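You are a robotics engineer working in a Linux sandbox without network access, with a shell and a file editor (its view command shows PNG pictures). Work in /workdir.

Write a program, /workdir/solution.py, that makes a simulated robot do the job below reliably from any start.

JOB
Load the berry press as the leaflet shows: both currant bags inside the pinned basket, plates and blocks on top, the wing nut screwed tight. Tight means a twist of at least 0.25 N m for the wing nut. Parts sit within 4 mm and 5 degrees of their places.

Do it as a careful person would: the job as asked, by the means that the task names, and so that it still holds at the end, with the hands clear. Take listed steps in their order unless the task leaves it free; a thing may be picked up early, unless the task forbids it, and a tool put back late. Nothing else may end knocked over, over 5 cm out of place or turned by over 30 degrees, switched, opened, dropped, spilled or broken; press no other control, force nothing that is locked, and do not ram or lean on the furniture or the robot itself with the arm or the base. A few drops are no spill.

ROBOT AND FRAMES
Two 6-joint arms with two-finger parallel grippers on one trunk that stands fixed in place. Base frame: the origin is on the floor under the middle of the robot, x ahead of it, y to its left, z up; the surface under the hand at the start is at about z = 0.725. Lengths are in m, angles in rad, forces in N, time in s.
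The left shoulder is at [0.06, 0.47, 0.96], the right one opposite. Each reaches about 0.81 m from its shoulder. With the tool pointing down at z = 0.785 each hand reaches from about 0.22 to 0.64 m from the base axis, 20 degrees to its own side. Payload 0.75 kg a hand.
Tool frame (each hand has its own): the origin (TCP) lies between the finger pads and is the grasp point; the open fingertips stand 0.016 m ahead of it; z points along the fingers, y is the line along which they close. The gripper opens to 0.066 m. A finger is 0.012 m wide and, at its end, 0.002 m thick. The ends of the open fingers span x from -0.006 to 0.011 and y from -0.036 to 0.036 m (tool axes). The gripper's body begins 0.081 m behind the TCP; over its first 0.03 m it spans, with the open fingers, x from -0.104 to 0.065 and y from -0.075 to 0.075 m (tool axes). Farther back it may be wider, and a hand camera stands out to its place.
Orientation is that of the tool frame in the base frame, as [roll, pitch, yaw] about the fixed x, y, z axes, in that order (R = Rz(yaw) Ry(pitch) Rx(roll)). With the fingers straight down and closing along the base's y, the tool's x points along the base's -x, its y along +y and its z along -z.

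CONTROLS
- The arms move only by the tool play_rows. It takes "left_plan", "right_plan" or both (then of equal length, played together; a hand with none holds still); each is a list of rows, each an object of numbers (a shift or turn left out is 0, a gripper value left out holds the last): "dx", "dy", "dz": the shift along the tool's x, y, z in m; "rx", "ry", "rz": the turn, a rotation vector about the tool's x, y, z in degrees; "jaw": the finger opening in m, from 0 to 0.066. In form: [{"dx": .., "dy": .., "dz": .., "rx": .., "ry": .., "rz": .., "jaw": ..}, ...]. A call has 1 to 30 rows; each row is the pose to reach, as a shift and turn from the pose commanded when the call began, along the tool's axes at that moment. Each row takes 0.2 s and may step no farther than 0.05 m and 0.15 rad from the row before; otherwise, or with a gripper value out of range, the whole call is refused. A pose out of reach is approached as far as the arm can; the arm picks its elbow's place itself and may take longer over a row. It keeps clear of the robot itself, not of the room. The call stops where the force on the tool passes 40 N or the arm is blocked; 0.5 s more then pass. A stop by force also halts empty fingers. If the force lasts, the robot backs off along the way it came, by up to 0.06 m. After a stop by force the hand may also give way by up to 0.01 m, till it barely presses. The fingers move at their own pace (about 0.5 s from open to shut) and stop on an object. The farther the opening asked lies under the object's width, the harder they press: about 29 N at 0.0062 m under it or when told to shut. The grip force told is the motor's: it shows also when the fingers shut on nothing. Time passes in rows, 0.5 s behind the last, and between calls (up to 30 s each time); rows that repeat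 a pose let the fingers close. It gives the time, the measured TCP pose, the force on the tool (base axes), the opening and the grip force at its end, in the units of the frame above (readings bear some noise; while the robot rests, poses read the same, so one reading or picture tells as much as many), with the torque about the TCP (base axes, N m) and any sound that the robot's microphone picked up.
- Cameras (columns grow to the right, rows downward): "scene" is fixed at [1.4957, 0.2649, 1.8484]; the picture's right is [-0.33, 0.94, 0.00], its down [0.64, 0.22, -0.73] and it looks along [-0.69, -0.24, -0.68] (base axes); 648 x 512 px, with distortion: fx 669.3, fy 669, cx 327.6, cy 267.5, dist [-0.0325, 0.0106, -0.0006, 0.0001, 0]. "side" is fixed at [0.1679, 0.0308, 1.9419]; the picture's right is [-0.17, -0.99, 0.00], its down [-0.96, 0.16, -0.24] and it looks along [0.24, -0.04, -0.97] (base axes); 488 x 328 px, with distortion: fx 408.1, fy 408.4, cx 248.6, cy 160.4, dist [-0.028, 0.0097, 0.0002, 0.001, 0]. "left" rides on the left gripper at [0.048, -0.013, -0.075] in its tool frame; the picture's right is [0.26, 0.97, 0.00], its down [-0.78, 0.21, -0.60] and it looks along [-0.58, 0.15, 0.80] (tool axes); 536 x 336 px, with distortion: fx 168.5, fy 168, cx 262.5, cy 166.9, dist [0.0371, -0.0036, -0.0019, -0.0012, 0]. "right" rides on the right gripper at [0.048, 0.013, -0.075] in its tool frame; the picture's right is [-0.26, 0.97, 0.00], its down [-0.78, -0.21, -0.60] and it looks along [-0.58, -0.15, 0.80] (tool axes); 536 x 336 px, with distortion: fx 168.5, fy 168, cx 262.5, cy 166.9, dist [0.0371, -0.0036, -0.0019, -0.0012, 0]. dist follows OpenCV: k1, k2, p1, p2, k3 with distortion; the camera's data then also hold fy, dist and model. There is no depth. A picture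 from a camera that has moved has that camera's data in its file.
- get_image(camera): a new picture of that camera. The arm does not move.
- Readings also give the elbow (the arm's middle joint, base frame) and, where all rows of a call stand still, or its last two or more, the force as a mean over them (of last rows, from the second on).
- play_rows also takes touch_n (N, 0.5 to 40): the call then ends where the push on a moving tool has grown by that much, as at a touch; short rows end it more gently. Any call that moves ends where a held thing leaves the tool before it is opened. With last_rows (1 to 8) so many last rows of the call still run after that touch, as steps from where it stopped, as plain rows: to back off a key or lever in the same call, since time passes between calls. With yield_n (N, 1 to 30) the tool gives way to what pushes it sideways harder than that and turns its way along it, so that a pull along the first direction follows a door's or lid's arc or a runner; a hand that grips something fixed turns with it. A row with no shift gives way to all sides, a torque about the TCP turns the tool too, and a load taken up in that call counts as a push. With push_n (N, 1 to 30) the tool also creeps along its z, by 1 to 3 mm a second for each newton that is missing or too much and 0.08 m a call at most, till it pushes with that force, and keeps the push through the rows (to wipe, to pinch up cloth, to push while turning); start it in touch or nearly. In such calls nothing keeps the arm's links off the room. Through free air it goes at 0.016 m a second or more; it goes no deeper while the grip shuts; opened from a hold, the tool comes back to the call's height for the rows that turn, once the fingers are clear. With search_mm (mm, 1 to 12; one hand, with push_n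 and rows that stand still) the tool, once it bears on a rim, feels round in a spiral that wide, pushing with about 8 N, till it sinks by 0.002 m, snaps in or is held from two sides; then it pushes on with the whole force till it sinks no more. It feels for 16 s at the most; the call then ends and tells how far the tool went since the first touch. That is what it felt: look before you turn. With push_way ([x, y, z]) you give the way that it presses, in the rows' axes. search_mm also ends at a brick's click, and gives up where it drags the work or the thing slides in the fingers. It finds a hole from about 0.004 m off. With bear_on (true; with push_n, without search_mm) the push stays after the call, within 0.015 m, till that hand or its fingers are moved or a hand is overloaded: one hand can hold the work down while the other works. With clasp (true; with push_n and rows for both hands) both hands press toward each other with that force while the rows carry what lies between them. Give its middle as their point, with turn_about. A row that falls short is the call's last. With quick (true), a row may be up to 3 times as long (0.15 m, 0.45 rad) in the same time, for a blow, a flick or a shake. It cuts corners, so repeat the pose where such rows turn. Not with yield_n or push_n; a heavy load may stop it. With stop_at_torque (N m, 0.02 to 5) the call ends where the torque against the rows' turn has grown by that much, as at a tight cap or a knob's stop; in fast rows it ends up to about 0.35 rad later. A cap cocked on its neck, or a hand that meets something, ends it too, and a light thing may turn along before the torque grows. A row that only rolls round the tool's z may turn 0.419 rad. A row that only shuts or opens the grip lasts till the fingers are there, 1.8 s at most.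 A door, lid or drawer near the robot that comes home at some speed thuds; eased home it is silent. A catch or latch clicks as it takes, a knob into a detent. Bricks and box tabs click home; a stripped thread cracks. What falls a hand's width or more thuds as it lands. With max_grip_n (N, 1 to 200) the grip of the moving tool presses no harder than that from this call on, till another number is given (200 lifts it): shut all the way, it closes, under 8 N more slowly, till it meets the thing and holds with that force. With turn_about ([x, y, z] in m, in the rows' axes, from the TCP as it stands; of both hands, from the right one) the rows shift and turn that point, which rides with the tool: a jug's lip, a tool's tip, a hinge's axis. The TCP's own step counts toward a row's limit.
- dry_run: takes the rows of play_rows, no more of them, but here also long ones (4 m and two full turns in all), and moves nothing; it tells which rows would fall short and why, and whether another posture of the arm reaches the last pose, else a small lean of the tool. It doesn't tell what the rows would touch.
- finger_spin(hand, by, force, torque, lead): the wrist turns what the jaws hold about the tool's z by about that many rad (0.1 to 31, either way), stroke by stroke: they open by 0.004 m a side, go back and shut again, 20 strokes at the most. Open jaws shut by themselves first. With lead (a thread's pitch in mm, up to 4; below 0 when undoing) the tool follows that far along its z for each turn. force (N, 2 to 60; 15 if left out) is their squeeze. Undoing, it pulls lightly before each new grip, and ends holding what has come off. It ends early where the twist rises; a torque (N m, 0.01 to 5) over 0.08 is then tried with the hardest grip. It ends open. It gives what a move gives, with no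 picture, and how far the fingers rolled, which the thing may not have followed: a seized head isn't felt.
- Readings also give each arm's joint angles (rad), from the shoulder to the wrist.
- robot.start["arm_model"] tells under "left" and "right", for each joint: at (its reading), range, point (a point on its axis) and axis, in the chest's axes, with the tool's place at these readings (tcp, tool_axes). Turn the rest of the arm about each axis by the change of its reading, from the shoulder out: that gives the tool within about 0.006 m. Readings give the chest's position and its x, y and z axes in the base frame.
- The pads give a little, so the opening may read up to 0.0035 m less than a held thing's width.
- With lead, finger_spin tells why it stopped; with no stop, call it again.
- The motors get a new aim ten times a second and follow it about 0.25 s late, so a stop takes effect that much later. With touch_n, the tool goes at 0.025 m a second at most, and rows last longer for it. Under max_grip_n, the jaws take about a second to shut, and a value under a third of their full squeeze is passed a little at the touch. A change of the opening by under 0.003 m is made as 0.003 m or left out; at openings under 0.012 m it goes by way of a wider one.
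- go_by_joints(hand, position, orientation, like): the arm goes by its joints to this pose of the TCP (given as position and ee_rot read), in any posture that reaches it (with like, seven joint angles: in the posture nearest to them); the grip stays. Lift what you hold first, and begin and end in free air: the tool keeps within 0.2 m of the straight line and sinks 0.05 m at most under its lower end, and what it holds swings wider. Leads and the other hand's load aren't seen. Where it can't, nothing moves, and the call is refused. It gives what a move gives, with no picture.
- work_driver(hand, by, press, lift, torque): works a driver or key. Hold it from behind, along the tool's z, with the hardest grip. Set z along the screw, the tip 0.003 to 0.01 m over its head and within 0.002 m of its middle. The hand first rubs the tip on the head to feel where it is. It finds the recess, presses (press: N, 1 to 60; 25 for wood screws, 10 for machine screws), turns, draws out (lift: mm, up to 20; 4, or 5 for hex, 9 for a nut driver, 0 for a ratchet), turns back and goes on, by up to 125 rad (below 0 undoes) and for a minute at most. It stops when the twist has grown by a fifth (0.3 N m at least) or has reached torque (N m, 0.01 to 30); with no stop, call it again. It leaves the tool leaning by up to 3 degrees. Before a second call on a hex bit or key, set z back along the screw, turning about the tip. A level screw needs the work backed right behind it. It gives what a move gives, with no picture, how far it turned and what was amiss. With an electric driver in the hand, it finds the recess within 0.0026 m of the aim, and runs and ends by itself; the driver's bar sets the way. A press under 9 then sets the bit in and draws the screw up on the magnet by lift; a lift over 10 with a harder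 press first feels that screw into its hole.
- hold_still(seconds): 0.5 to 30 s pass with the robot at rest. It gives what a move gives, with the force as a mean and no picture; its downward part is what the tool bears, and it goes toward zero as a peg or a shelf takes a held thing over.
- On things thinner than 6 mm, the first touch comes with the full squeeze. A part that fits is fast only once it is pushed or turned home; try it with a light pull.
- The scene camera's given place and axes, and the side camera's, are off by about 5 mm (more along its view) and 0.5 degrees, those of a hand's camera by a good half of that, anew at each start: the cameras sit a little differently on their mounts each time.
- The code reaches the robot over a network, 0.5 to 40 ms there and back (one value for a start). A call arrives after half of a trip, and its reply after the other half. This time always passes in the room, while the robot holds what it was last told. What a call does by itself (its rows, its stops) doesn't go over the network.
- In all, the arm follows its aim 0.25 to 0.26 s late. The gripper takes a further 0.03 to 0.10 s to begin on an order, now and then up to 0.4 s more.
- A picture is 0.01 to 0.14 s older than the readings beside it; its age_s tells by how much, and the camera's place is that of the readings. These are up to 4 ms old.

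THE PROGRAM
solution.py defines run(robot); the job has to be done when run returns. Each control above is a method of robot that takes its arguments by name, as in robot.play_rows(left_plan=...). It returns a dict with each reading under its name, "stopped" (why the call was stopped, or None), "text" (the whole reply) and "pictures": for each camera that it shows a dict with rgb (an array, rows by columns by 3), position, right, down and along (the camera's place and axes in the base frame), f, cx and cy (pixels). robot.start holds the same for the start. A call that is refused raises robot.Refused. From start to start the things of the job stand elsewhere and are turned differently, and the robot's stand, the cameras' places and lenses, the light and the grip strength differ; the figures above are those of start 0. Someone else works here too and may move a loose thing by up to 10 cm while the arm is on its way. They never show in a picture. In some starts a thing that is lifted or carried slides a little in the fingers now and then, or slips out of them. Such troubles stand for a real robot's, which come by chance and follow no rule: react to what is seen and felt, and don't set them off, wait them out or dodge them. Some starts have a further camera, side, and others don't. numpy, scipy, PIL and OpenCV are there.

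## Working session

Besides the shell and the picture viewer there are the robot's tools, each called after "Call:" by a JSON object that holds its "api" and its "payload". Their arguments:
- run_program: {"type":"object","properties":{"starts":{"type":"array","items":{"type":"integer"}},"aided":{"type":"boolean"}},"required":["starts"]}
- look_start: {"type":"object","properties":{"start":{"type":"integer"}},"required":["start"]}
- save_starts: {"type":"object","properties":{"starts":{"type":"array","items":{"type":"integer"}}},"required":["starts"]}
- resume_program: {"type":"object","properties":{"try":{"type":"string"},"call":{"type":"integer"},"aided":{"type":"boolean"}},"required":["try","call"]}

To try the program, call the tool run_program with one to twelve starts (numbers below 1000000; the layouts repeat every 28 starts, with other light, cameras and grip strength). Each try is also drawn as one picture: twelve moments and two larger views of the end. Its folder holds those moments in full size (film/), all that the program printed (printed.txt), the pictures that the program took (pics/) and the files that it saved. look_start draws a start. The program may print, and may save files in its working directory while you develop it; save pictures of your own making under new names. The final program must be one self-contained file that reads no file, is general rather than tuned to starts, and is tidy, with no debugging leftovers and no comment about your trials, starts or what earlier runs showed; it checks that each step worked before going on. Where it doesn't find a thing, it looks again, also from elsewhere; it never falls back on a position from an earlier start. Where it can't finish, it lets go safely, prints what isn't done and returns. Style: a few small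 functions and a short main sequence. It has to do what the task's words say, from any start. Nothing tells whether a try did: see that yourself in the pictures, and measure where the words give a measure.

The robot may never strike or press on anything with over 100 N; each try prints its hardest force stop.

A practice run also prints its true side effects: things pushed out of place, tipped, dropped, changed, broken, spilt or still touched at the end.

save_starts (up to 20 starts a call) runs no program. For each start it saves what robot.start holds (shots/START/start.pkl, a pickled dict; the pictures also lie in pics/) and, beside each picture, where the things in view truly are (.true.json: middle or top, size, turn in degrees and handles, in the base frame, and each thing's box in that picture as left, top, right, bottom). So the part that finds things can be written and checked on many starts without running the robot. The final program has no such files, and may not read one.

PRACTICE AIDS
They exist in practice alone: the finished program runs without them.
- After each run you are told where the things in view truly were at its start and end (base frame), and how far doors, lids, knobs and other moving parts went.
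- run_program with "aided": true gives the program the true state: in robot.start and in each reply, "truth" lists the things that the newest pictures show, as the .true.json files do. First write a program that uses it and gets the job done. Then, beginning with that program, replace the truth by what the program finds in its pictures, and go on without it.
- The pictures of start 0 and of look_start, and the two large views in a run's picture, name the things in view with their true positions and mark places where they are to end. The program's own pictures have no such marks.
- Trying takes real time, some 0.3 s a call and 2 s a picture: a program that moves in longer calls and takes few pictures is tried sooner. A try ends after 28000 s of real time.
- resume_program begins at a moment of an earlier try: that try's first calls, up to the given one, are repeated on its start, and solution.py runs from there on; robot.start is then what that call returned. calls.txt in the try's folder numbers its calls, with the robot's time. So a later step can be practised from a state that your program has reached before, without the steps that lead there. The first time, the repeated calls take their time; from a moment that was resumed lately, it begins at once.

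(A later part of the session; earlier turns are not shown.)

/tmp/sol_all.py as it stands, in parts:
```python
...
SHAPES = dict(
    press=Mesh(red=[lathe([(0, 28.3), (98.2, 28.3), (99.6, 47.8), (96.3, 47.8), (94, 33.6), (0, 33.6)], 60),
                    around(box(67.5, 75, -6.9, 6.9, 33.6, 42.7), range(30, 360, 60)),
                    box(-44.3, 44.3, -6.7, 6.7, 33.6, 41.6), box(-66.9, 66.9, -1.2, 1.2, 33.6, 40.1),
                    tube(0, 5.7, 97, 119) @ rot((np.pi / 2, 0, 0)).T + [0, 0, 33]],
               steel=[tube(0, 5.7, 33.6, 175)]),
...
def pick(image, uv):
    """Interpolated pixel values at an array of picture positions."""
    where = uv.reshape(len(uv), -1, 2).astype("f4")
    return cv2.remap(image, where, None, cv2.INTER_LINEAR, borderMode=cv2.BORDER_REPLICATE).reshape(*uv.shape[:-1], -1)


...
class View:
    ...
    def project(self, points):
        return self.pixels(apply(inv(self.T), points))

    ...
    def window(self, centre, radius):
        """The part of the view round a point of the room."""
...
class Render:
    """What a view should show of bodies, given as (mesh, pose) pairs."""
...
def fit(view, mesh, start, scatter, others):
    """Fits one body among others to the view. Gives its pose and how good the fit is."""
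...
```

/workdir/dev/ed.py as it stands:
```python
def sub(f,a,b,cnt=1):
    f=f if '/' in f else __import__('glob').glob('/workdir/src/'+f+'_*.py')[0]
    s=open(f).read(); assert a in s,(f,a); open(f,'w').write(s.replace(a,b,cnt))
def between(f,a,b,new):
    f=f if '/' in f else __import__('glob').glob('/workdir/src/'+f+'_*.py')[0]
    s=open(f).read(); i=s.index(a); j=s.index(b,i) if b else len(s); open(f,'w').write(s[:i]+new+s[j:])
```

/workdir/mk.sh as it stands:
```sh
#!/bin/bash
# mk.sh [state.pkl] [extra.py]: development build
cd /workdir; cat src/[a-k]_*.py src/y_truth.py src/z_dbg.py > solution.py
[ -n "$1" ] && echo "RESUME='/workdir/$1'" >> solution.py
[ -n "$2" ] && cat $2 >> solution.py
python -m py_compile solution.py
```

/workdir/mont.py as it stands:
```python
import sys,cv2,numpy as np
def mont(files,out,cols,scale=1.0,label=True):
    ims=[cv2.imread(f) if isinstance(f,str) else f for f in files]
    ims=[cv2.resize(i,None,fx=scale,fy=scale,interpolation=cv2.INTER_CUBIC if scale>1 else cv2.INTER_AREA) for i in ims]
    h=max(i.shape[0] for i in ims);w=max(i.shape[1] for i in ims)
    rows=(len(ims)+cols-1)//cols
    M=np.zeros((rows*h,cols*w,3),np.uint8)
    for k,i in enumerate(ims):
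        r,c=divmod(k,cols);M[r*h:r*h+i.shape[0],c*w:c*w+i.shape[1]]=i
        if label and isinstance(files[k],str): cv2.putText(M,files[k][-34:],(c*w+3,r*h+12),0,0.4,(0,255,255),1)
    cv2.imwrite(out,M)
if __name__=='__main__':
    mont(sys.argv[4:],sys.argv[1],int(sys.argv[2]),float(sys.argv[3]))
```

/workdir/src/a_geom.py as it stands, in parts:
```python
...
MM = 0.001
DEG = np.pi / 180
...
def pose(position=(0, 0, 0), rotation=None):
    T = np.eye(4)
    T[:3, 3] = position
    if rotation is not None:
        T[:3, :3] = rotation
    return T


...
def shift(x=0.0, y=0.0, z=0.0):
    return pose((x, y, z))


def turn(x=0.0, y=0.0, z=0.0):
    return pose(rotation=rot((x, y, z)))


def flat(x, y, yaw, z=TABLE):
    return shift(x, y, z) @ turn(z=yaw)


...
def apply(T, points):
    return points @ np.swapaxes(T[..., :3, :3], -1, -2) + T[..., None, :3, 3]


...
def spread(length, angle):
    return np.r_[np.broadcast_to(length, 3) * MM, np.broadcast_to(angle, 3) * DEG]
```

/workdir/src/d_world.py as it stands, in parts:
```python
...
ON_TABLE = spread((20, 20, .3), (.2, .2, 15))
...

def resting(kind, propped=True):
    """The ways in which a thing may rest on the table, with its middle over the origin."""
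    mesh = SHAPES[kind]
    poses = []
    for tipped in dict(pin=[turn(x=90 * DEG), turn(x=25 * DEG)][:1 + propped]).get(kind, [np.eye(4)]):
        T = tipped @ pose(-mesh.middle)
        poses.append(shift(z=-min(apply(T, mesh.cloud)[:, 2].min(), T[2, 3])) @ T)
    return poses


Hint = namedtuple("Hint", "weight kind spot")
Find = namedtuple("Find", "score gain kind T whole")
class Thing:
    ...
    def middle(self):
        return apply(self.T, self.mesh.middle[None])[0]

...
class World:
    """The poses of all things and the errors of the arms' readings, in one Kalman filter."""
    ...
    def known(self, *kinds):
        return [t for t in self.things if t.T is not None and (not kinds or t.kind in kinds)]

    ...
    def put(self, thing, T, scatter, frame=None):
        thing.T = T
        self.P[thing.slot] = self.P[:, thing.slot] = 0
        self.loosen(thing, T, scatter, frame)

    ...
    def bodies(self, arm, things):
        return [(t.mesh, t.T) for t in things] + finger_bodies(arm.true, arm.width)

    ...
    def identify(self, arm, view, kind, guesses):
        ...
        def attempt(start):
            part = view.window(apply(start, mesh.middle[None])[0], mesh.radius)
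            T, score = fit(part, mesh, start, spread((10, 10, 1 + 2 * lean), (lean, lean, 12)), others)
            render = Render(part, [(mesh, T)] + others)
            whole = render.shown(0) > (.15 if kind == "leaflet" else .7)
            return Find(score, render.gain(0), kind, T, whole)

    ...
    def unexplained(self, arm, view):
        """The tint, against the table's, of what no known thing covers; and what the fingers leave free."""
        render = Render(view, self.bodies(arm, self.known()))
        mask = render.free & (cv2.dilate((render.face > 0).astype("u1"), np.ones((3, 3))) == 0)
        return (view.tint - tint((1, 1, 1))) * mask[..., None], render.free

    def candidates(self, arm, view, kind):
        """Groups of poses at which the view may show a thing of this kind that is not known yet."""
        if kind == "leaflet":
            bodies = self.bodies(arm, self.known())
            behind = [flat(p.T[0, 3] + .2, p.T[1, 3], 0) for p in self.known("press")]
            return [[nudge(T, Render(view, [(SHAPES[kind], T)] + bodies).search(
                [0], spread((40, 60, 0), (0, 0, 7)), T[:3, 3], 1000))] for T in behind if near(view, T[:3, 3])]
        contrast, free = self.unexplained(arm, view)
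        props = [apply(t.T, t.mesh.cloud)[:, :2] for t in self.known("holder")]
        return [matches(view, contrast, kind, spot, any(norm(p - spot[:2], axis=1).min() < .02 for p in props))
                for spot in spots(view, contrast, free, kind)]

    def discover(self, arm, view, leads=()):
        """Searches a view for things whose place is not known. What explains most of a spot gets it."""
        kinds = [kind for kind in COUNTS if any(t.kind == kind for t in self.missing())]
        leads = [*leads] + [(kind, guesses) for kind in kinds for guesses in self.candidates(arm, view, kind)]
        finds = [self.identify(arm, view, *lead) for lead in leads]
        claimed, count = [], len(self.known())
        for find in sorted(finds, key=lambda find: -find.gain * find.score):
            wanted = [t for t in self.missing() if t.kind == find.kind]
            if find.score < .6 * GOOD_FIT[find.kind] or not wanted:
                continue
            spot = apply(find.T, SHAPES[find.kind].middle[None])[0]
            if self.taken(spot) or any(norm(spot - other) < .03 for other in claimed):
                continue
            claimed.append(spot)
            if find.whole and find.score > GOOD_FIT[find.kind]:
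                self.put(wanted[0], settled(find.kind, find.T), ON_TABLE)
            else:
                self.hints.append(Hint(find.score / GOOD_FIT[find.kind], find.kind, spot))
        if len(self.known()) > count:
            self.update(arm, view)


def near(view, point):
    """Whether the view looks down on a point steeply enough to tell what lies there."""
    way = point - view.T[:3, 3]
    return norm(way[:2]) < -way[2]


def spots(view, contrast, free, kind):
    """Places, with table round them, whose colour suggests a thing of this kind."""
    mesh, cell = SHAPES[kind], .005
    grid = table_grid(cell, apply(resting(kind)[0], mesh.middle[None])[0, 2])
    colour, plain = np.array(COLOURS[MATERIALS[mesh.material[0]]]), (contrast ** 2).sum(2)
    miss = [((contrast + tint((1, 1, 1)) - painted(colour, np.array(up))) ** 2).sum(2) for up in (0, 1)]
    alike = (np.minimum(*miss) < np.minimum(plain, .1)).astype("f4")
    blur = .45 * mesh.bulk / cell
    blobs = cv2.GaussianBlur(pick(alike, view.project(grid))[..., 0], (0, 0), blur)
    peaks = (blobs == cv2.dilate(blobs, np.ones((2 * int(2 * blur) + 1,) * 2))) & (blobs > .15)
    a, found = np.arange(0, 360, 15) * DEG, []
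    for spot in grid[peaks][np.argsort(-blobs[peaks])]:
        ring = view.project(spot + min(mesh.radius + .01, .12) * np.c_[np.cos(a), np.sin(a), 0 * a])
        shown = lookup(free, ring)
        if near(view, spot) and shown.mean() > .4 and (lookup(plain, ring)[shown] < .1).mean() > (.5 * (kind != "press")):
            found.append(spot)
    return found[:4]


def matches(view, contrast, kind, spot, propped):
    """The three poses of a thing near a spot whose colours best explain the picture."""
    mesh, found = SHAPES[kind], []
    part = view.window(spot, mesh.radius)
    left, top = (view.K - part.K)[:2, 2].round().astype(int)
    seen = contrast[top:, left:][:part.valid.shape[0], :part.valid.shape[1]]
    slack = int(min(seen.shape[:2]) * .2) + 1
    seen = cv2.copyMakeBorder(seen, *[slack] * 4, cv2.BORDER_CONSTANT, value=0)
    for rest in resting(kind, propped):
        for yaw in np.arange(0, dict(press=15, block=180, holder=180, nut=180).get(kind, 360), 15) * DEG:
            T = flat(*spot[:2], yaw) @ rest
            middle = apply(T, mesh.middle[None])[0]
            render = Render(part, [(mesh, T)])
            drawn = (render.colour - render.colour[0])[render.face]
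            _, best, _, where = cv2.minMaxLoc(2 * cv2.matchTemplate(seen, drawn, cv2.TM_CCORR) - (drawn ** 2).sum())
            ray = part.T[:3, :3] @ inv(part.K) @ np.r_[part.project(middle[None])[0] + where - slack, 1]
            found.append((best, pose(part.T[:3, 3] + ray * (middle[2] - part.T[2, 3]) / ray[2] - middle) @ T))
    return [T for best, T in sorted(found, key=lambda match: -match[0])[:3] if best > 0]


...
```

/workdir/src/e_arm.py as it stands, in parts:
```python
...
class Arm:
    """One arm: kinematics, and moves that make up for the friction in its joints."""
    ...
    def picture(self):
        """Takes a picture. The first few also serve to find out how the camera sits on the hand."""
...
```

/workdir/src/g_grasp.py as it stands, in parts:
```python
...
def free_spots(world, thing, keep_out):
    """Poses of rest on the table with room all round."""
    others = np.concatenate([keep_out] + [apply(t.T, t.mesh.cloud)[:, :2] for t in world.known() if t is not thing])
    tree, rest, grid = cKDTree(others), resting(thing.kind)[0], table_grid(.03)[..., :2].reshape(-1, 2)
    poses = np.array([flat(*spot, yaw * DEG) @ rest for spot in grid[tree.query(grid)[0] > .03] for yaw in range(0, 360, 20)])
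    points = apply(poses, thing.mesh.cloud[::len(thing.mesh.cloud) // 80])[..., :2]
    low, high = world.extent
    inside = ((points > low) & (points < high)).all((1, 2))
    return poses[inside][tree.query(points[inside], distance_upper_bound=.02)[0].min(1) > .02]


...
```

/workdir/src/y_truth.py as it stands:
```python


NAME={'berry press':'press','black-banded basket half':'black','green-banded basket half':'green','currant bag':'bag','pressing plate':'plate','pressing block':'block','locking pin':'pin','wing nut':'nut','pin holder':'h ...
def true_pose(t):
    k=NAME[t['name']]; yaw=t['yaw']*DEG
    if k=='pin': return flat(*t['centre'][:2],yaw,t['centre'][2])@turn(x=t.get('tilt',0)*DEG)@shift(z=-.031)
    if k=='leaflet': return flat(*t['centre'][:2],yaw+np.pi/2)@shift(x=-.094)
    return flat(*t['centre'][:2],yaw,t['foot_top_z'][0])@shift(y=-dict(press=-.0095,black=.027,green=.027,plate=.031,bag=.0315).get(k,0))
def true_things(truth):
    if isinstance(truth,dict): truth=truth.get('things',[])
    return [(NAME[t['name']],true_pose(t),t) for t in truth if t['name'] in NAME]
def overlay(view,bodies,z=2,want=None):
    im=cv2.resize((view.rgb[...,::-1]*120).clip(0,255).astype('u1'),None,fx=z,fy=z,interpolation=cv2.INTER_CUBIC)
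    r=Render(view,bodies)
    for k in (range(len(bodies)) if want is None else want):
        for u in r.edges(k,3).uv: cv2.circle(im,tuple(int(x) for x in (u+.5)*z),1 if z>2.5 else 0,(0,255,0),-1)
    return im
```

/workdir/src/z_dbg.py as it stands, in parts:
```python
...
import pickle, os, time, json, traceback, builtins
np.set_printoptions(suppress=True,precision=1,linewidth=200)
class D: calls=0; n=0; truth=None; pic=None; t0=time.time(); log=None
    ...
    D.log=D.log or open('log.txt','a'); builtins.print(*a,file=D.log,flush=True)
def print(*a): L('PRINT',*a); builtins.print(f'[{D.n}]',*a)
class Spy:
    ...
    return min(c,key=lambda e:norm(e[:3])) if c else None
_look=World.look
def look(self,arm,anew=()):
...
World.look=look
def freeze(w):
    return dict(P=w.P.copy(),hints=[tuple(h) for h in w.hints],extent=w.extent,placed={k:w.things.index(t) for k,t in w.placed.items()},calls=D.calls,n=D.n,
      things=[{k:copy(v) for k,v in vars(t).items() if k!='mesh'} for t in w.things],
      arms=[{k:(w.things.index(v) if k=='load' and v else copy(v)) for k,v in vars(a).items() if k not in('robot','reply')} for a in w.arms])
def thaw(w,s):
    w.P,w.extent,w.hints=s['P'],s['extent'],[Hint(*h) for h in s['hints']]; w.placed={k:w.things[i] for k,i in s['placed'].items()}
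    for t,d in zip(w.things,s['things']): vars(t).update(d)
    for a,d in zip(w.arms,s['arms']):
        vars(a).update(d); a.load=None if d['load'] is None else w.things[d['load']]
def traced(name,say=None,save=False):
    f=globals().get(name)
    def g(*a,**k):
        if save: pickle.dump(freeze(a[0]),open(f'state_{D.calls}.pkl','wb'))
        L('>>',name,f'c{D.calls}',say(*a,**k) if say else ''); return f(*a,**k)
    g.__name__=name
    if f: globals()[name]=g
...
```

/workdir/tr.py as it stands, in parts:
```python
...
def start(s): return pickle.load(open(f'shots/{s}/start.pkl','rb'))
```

View /workdir/v/a.jpg

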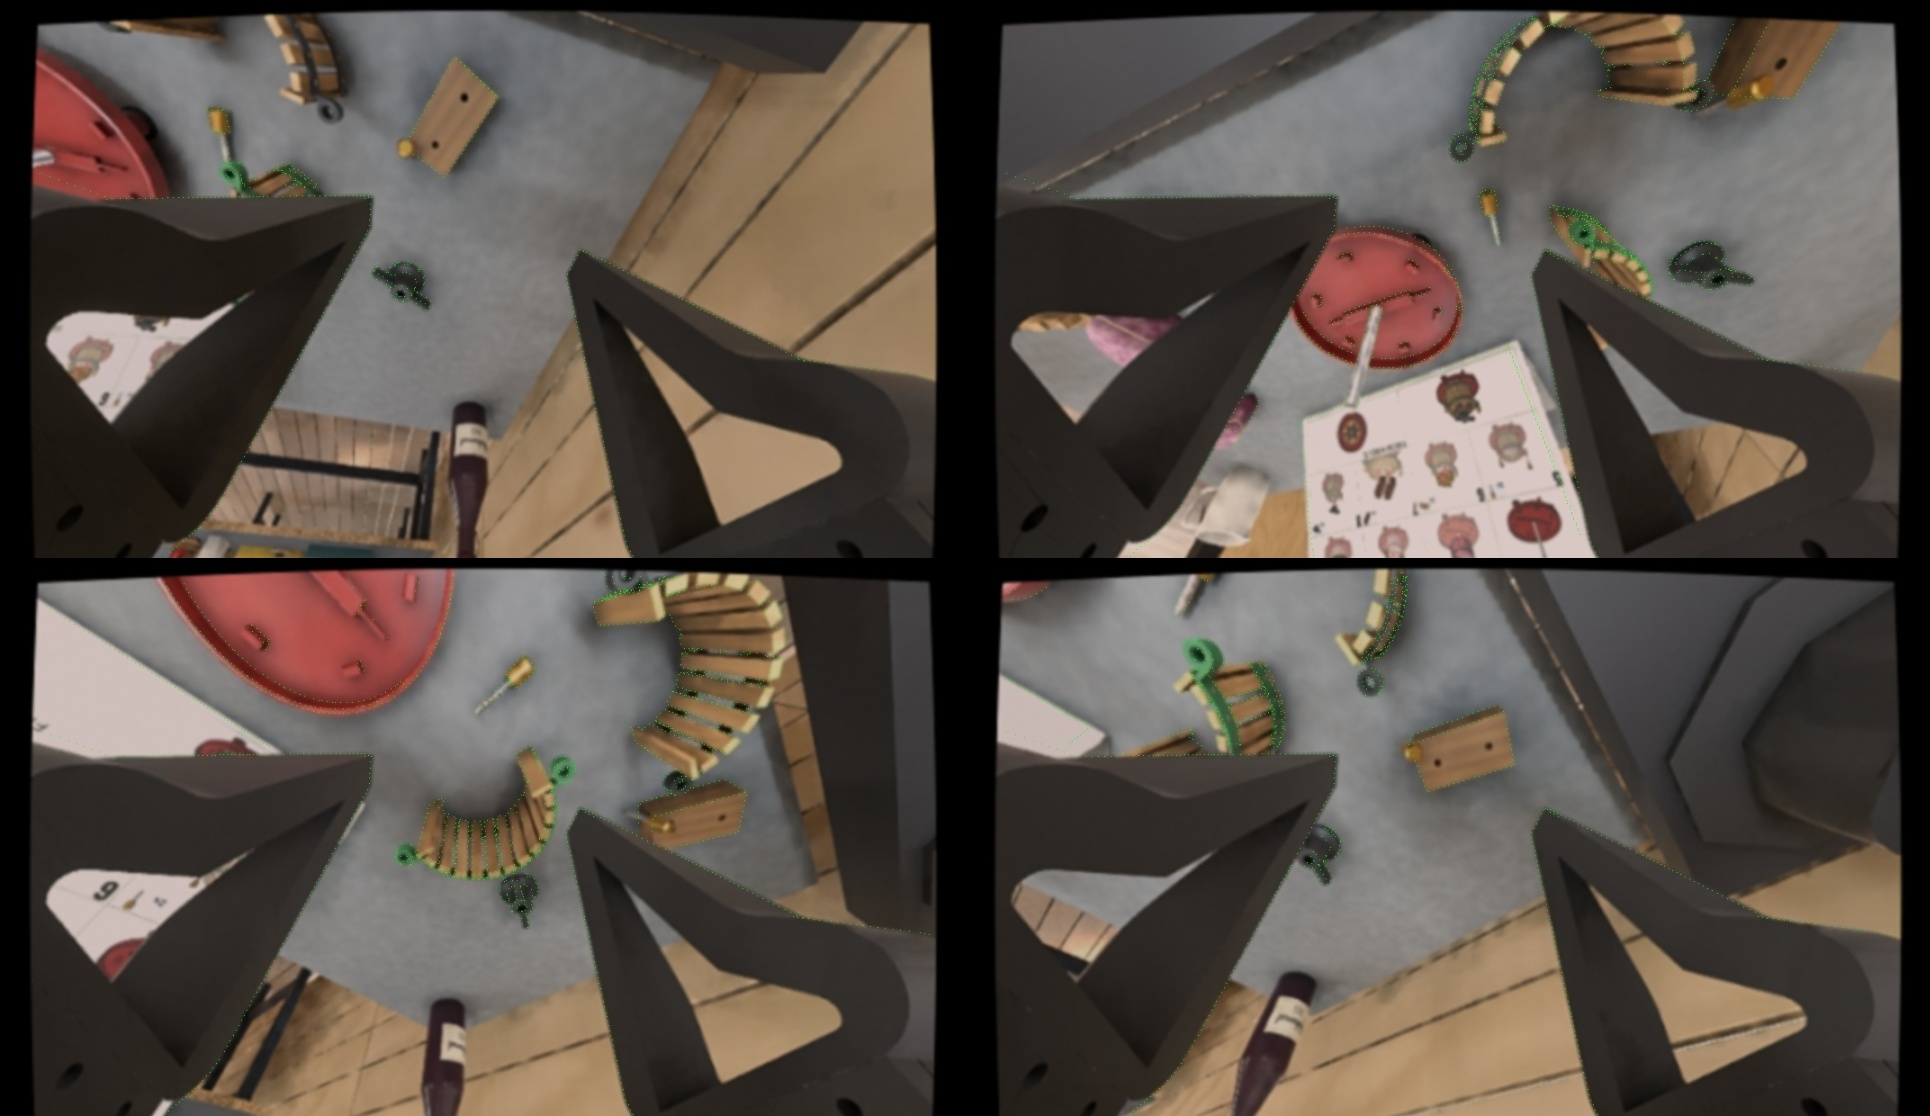

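```bash
cd /workdir; cat > dev/rep.py <<'E'
from lib import *
exec(open('/workdir/src/z_dbg.py').read().split('def freeze')[0].split('_look=World.look')[0].replace("def print(*a)","def _p(*a)"))
exec('def freeze'+open('/workdir/src/z_dbg.py').read().split('def freeze')[1].split('def traced')[0])
class Fake: pass
START=pickle.load(open('/workdir/shots/0/start.pkl','rb'))
def load(run,n):
    """World just before look n; returns W, arm, anew, truth"""
    d=pickle.load(open(f'/workdir/runs/{run}/dbg/{n:03d}.pkl','rb'))
    rb=Fake(); rb.start=START; A=[Arm(rb,h) for h in('left','right')]; W=World(rb,A); thaw(W,d['state'])
    arm=[a for a in A if a.name==d['arm']][0]
    rb.get_image=lambda camera:dict(pictures={camera:d['pic']})
    D.truth=d['truth']
    return W,arm,[W.things[i] for i in d['anew']],true_things(d['truth'] or [])
def trace_identify(W,TT):
    ident=W.identify
    def identify(*a):
        f=ident(*a)
        if f.T is not None:
            m=apply(f.T,SHAPES[f.kind].middle[None])[0]; d=min([(norm((apply(P,SHAPES[k].middle[None])[0]-m)[:2]),k) for k,P,_ in TT] or [(0,'')])
            print('   id',f.kind,m[:2].round(3),round(f.score,2),round(f.gain),f.whole,'near',d[1],round(d[0]*1000))
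        return f
    W.identify=identify
def crop(view,bodies,centre,radius,z=4):
    part=view.window(centre,radius); return overlay(part,bodies,z)
E
cat > /tmp/t.py <<'E'
from rep import *
ims=[]
for n in (3,15,16,17,21,22):
    W,arm,anew,TT=load('015_start21',n); trace_identify(W,TT); print(n)
    v=W.look(arm,anew)
    c,f=W.unexplained(arm,v); print('  spots',spots(v,c,f,'pin'))
    P=[T for k,T,_ in TT if k=='pin' and T[1,3]>.2]
    if P: ims.append(crop(v,W.bodies(arm,W.known())+[(SHAPES['pin'],P[0])],P[0][:3,3]+[0,0,.02],.04,4)[:400,:400])
print([t for k,T,t in TT if k in('pin','holder')])
mont(ims,'v/a.png',3)
E
cd dev; OMP_NUM_THREADS=1 PYTHONPATH=. python /tmp/t.py; ls v 2>/dev/null
```

```text
Traceback (most recent call last):
  File "/tmp/t.py", line 1, in <module>
    from rep import *
  File "/workdir/dev/rep.py", line 1, in <module>
    from lib import *
  File "/workdir/dev/lib.py", line 5, in <module>
    exec(compile(_src,'/tmp/sol_all.py','exec'))
    ~~~~^^^^^^^^^^^^^^^^^^^^^^^^^^^^^^^^^^^^^^^^
  File "/tmp/sol_all.py", line 12, in <module>
    import cv2
ModuleNotFoundError: No module named 'cv2'
```

```bash
cd /workdir; cat > py <<'E'
#!/bin/bash
cd /workdir; OMP_NUM_THREADS=1 PYTHONPATH=/workdir/dev:$PYTHONPATH timeout 570 python "$@"
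E
chmod +x py; ./py /tmp/t.py
```

```text
3
   id pin [0.3 0.3] 0.14 4 True near pin 21
   id plate [0.3 0.2] 0.26 -67 True near black 26
   id block [0.3 0.2] 0.27 128 True near black 44
   id block [0.3 0.1] 0.49 118 False near pin 83
   id block [0.3 0.1] 0.12 -349 True near pin 35
   id pin [0.3 0.1] 0.59 77 True near pin 7
   id pin [0.3 0.2] 0.22 5 True near black 51
   id pin [0.2 0.2] 0.18 7 True near black 29
   id pin [0.2 0.2] 0.24 8 False near black 26
  spots [array([0.3, 0.2, 0.7]), array([0.2, 0.2, 0.7]), array([0.3, 0.2, 0.7]), array([0.3, 0.2, 0.7])]
15
  spots []
16
   id black [0.3 0.2] 0.11 25 True near black 17
   id black [0.2 0.2] 0.49 1954 True near black 4
   id pin [0.3 0.3] 0.16 54 True near black 71
   id pin [0.3 0.3] 0.2 44 True near pin 39
   id pin [0.3 0.3] 0.19 59 True near black 76
   id pin [0.3 0.3] 0.17 19 True near pin 64
  spots [array([0.3, 0.3, 0.7])]
17
  spots []
21
  spots [array([0.3, 0.3, 0.7])]
22
  spots [array([0.3, 0.3, 0.7])]
[{'name': 'locking pin', 'centre': [0.359, 0.119, 0.733], 'size': [0.016, 0.016, 0.062], 'yaw': -90.0, 'tilt': 90, 'foot_top_z': [0.725, 0.741]}, {'name': 'locking pin', 'centre': [0.317, 0.316, 0.754], 'size': [0.016, 0.016, 0.062], 'yaw': -155.0, 'tilt': 25, 'foot_top_z': [0.721, 0.787]}, {'name': 'pin holder', 'centre': [0.278, 0.356, 0.742], 'size': [0.09, 0.05, 0.034], 'yaw': -23.0, 'tilt': 0, 'foot_top_z': [0.725, 0.759]}]
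```

View /workdir/v/a.png

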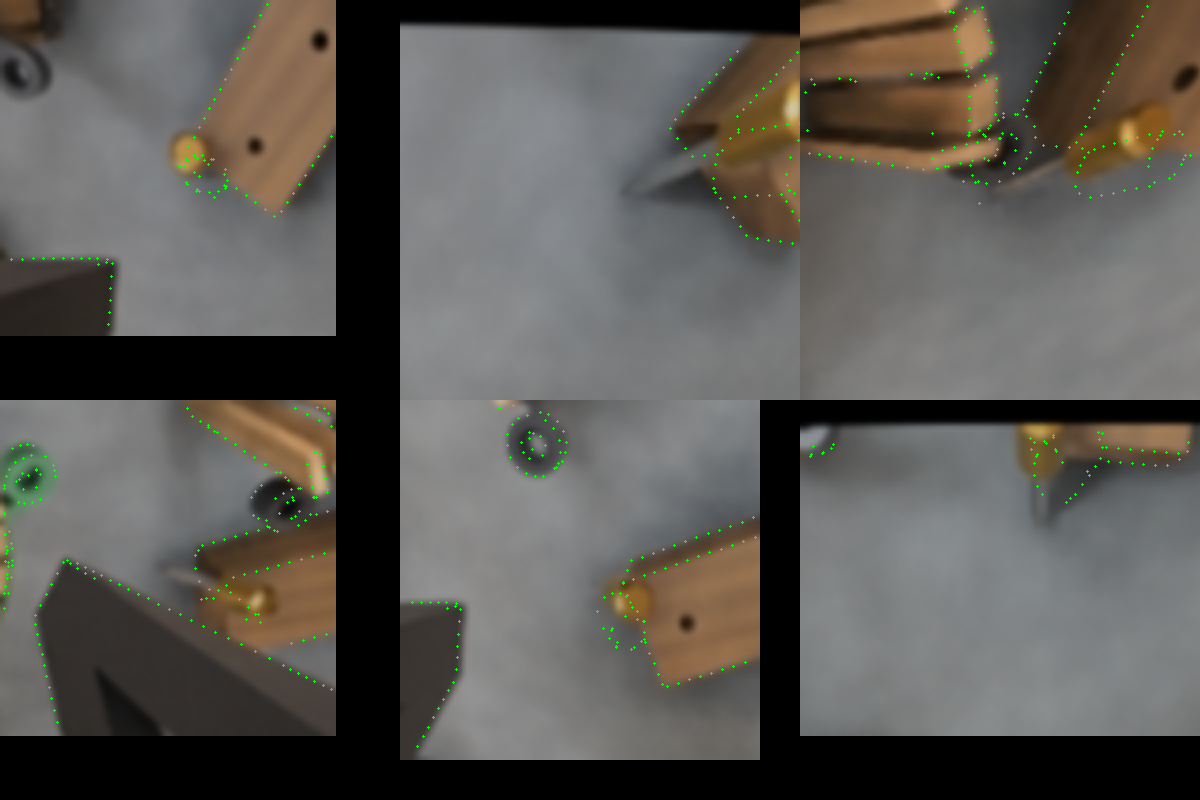

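```bash
cd /workdir; cat > /tmp/e.py <<'E'
from ed import *
between('d','def resting(','Hint = namedtuple','''def resting(kind):
    """How a thing rests on the table, with its middle over the origin."""
    mesh = SHAPES[kind]
    T = turn(x=90 * DEG * (kind == "pin")) @ pose(-mesh.middle)
    return shift(z=-min(apply(T, mesh.cloud)[:, 2].min(), T[2, 3])) @ T


''')
sub('d','''        props = [apply(t.T, t.mesh.cloud)[:, :2] for t in self.known("holder")]
        return [matches(view, contrast, kind, spot, any(norm(p - spot[:2], axis=1).min() < .02 for p in props))
                for spot in spots(view, contrast, free, kind)]
''','''        return ([matches(view, contrast, kind, spot) for spot in spots(view, contrast, free, kind)]
                + [propped(view, t.T) for t in self.known("holder") if kind == "pin" and near(view, t.middle)])
''')
sub('d','resting(kind)[0]','resting(kind)')
sub('g','resting(thing.kind)[0]','resting(thing.kind)')
sub('d','self.put(wanted[0], settled(find.kind, find.T), ON_TABLE)','self.put(wanted[0], *settled(find.kind, find.T))')
sub('d','''            T, score = fit(part, mesh, start, spread((10, 10, 1 + 2 * lean), (lean, lean, 12)), others)
''','''            scatter = np.maximum(settled(kind, start)[1] / 2, spread((0, 0, 1 + 2 * lean), (lean, lean, 12)))
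            T, score = fit(part, mesh, start, scatter, others)
''')
between('d','def matches(',None,'''def matches(view, contrast, kind, spot):
    """The three poses of a thing near a spot whose colours best explain the picture."""
    mesh, rest, found = SHAPES[kind], resting(kind), []
    part = view.window(spot, mesh.radius)
    left, top = (view.K - part.K)[:2, 2].round().astype(int)
    seen = contrast[top:, left:][:part.valid.shape[0], :part.valid.shape[1]]
    slack = int(min(seen.shape[:2]) * .2) + 1
    seen = cv2.copyMakeBorder(seen, *[slack] * 4, cv2.BORDER_CONSTANT, value=0)
    for yaw in np.arange(0, dict(press=15, block=180, holder=180, nut=180).get(kind, 360), 15) * DEG:
        T = flat(*spot[:2], yaw) @ rest
        middle = apply(T, mesh.middle[None])[0]
        render = Render(part, [(mesh, T)])
        drawn = (render.colour - render.colour[0])[render.face]
        _, best, _, where = cv2.minMaxLoc(2 * cv2.matchTemplate(seen, drawn, cv2.TM_CCORR) - (drawn ** 2).sum())
        ray = part.T[:3, :3] @ inv(part.K) @ np.r_[part.project(middle[None])[0] + where - slack, 1]
        found.append((best, pose(part.T[:3, 3] + ray * (middle[2] - part.T[2, 3]) / ray[2] - middle) @ T))
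    return [T for best, T in sorted(found, key=lambda match: -match[0])[:3] if best > 0]


def propped(view, holder):
    """Poses of a pin that leans on the holder's edge and has its head where the picture is yellowest."""
    poses = np.array([holder @ turn(z=side * 90 * DEG) @ shift(out * MM, along * MM) @ turn(y=-25 * DEG)
                      for side, (out, width) in enumerate(((67, 25), (47, 45)) * 2) for along in range(-width, width + 1, 4)])
    yellow = pick(view.tint, view.project(apply(poses, SHAPES["pin"].middle[None])))[:, 0] @ [0, -1, 1]
    return [poses[k] for k in np.argsort(-yellow)[:3] if yellow[k] > .3]


def settled(kind, T):
    """The pose of rest on the table that is nearest to T, and the doubt about it. A propped pin stays as it is."""
    if kind == "pin" and T[2, 2] > .5:
        return T, spread((20, 20, 2), 15)
    rest, middle = resting(kind), apply(T, SHAPES[kind].middle[None])[0]
    R = T[:3, :3] @ rest[:3, :3].T
    return flat(*middle[:2], np.arctan2(R[1, 0] - R[0, 1], R[0, 0] + R[1, 1])) @ rest, ON_TABLE
''')
E
./py /tmp/e.py; cat > /tmp/t.py <<'E'
from rep import *
ims=[]
for n in (3,15,16,17,21,22,26,27):
    W,arm,anew,TT=load('015_start21',n); trace_identify(W,TT); print(n)
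    v=W.look(arm,anew)
    for t in W.known('pin'):
      if t.T[1,3]>.2: print('PIN',t.T[:3,3]*1000,t.T[:3,2].tolist(),t.fit); ims.append(crop(v,W.bodies(arm,W.known()),t.T[:3,3]+[0,0,.02],.04,4)[:400,:400])
    h=W.known('holder')[0].T
    print(pick(v.tint,v.project(apply(h,np.array([[[0,0,.034]]]))))[0,0]@[0,-1,1], [pick(v.tint,v.project(t.middle[None,None]))[0,0]@[0,-1,1] for t in W.known('pin')])
mont(ims,'v/a.png',3)
E
./py /tmp/t.py | grep -v "id [^p]"
```

```text
3
   id pin [0.3 0.3] 0.17 3 True near pin 21
   id plate [0.3 0.2] 0.26 -67 True near black 26
   id pin [0.3 0.1] 0.59 77 True near pin 7
   id pin [0.3 0.2] 0.22 5 True near black 51
   id pin [0.2 0.2] 0.18 7 True near black 29
   id pin [0.2 0.2] 0.24 8 False near black 26
   id pin [0.3 0.3] 0.65 46 True near pin 11
PIN [319.2 304.  724.8] [-0.2554300575293361, 0.21322557121430075, 0.9430219199418933] 0.6747073607676872
0.15283192694187164 [np.float64(0.5726818740367889), np.float64(0.5586279481649399)]
15
   id pin [0.3 0.3] 0.62 232 True near pin 9
PIN [325.1 311.5 724.3] [-0.384249422634249, 0.1460168673855654, 0.9116092669801873] 0.6495492032480444
-8.283308261525235e-08 [np.float64(0.25011228024959564), np.float64(0.6140573471784592)]
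16
   id pin [0.3 0.3] 0.16 54 True near black 71
   id pin [0.3 0.3] 0.2 44 True near pin 39
   id pin [0.3 0.3] 0.19 59 True near black 76
   id pin [0.3 0.3] 0.17 19 True near pin 64
   id pin [0.3 0.3] 0.66 150 True near pin 10
PIN [325.3 311.  724.9] [-0.3969187391250841, 0.1544401272989788, 0.9047672416766823] 0.6476519272937383
0.11512055993080139 [np.float64(0.6022757291793823), np.float64(0.7263766825199127)]
17
   id pin [0.3 0.3] 0.69 84 True near pin 10
PIN [325.8 314.6 725. ] [-0.41804046225260627, 0.07801984099474212, 0.9050718625229631] 0.6087373946900968
0.23764866590499878 [np.float64(0.2811320275068283), np.float64(0.575045108795166)]
21
   id pin [0.3 0.3] 0.57 43 True near pin 10
PIN [320.3 314.7 724.8] [-0.3245114692209266, 0.07655707298817341, 0.9427785110616186] 0.5912965005661307
0.20360329747200012 [np.float64(-8.283308261525235e-08), np.float64(0.6303426027297974)]
22
   id pin [0.3 0.3] 0.62 51 False near pin 11
-8.283308261525235e-08 [np.float64(0.4436895400285721)]
26
   id pin [0.3 0.6] 0.05 10 True near holder 253
   id pin [0.3 0.6] 0.12 15 True near holder 250
0.07303859293460846 [np.float64(0.07048989832401276)]
27
-8.283308261525235e-08 [np.float64(-8.283308261525235e-08)]
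```

```bash
cd /workdir; sed -i 's/precision=1,/precision=2,/' src/z_dbg.py; ./mk.sh
```

```text
(no output)
```

Call:
{"api": "run_program", "payload": {"starts": [21], "aided": true}}

```text
start 21: the program ran to its end; ended at 522 s after 247 calls; force stops 0; side effects: none; picture: runs/016_start21/film.png
truly, at the start (base frame, m): berry press middle [0.397, -0.037, 0.812], turned -88.0 degrees; black-banded basket half middle [0.25, 0.188, 0.775], turned 82.0 degrees; green-banded basket half middle [0.436, 0.196, 0.775], turned -9.0 degrees; currant bag middle [0.548, -0.389, 0.761], turned -88.0 degrees; pressing plate middle [0.377, -0.217, 0.742], turned -52.0 degrees; pressing block middle [0.251, -0.197, 0.737], turned 145.0 degrees; locking pin middle [0.359, 0.119, 0.733], turned -90.0 degrees; currant bag middle [0.353, -0.343, 0.761], turned -159.0 degrees; pressing plate middle [0.29, -0.469, 0.742], turned 75.0 degrees; pressing block middle [0.444, -0.366, 0.737], turned -180.0 degrees; locking pin middle [0.317, 0.316, 0.754], turned -155.0 degrees; wing nut middle [0.493, 0.332, 0.745], turned -118.0 degrees; leaflet middle [0.679, -0.08, 0.858], turned -80.0 degrees; pin holder middle [0.278, 0.356, 0.742], turned -23.0 degrees
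truly, at the end (base frame, m): berry press middle [0.397, -0.037, 0.812], turned -88.0 degrees; black-banded basket half middle [0.435, -0.035, 0.809], turned -88.0 degrees; green-banded basket half middle [0.378, -0.037, 0.809], turned 93.0 degrees; currant bag middle [0.375, -0.037, 0.795], turned 92.0 degrees; pressing plate middle [0.377, -0.217, 0.742], turned -52.0 degrees; pressing block middle [0.251, -0.197, 0.737], turned 145.0 degrees; locking pin middle [0.403, 0.042, 0.848], turned 6.0 degrees; currant bag middle [0.439, -0.033, 0.795], turned -87.0 degrees; pressing plate middle [0.29, -0.469, 0.742], turned 75.0 degrees; pressing block middle [0.444, -0.366, 0.737], turned -180.0 degrees; locking pin middle [0.317, 0.316, 0.754], turned -155.0 degrees; wing nut middle [0.493, 0.332, 0.745], turned -118.0 degrees; pin holder middle [0.278, 0.356, 0.742], turned -23.0 degrees
[101] Trying again: no way to bring the pin to its place
[101] Trying again: no way to bring the pin to its place
[101] Trying again: no way to bring the pin to its place
[101] Trying again: no way to bring the pin to its place
[101] Trying again: no way to bring the pin to its place
[101] Trying again: no way to bring the pin to its place
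[101] Trying again: no way to bring the pin to its place
[101] Trying again: no way to bring the pin to its place
[101] Not done: gave up on: install pin
```

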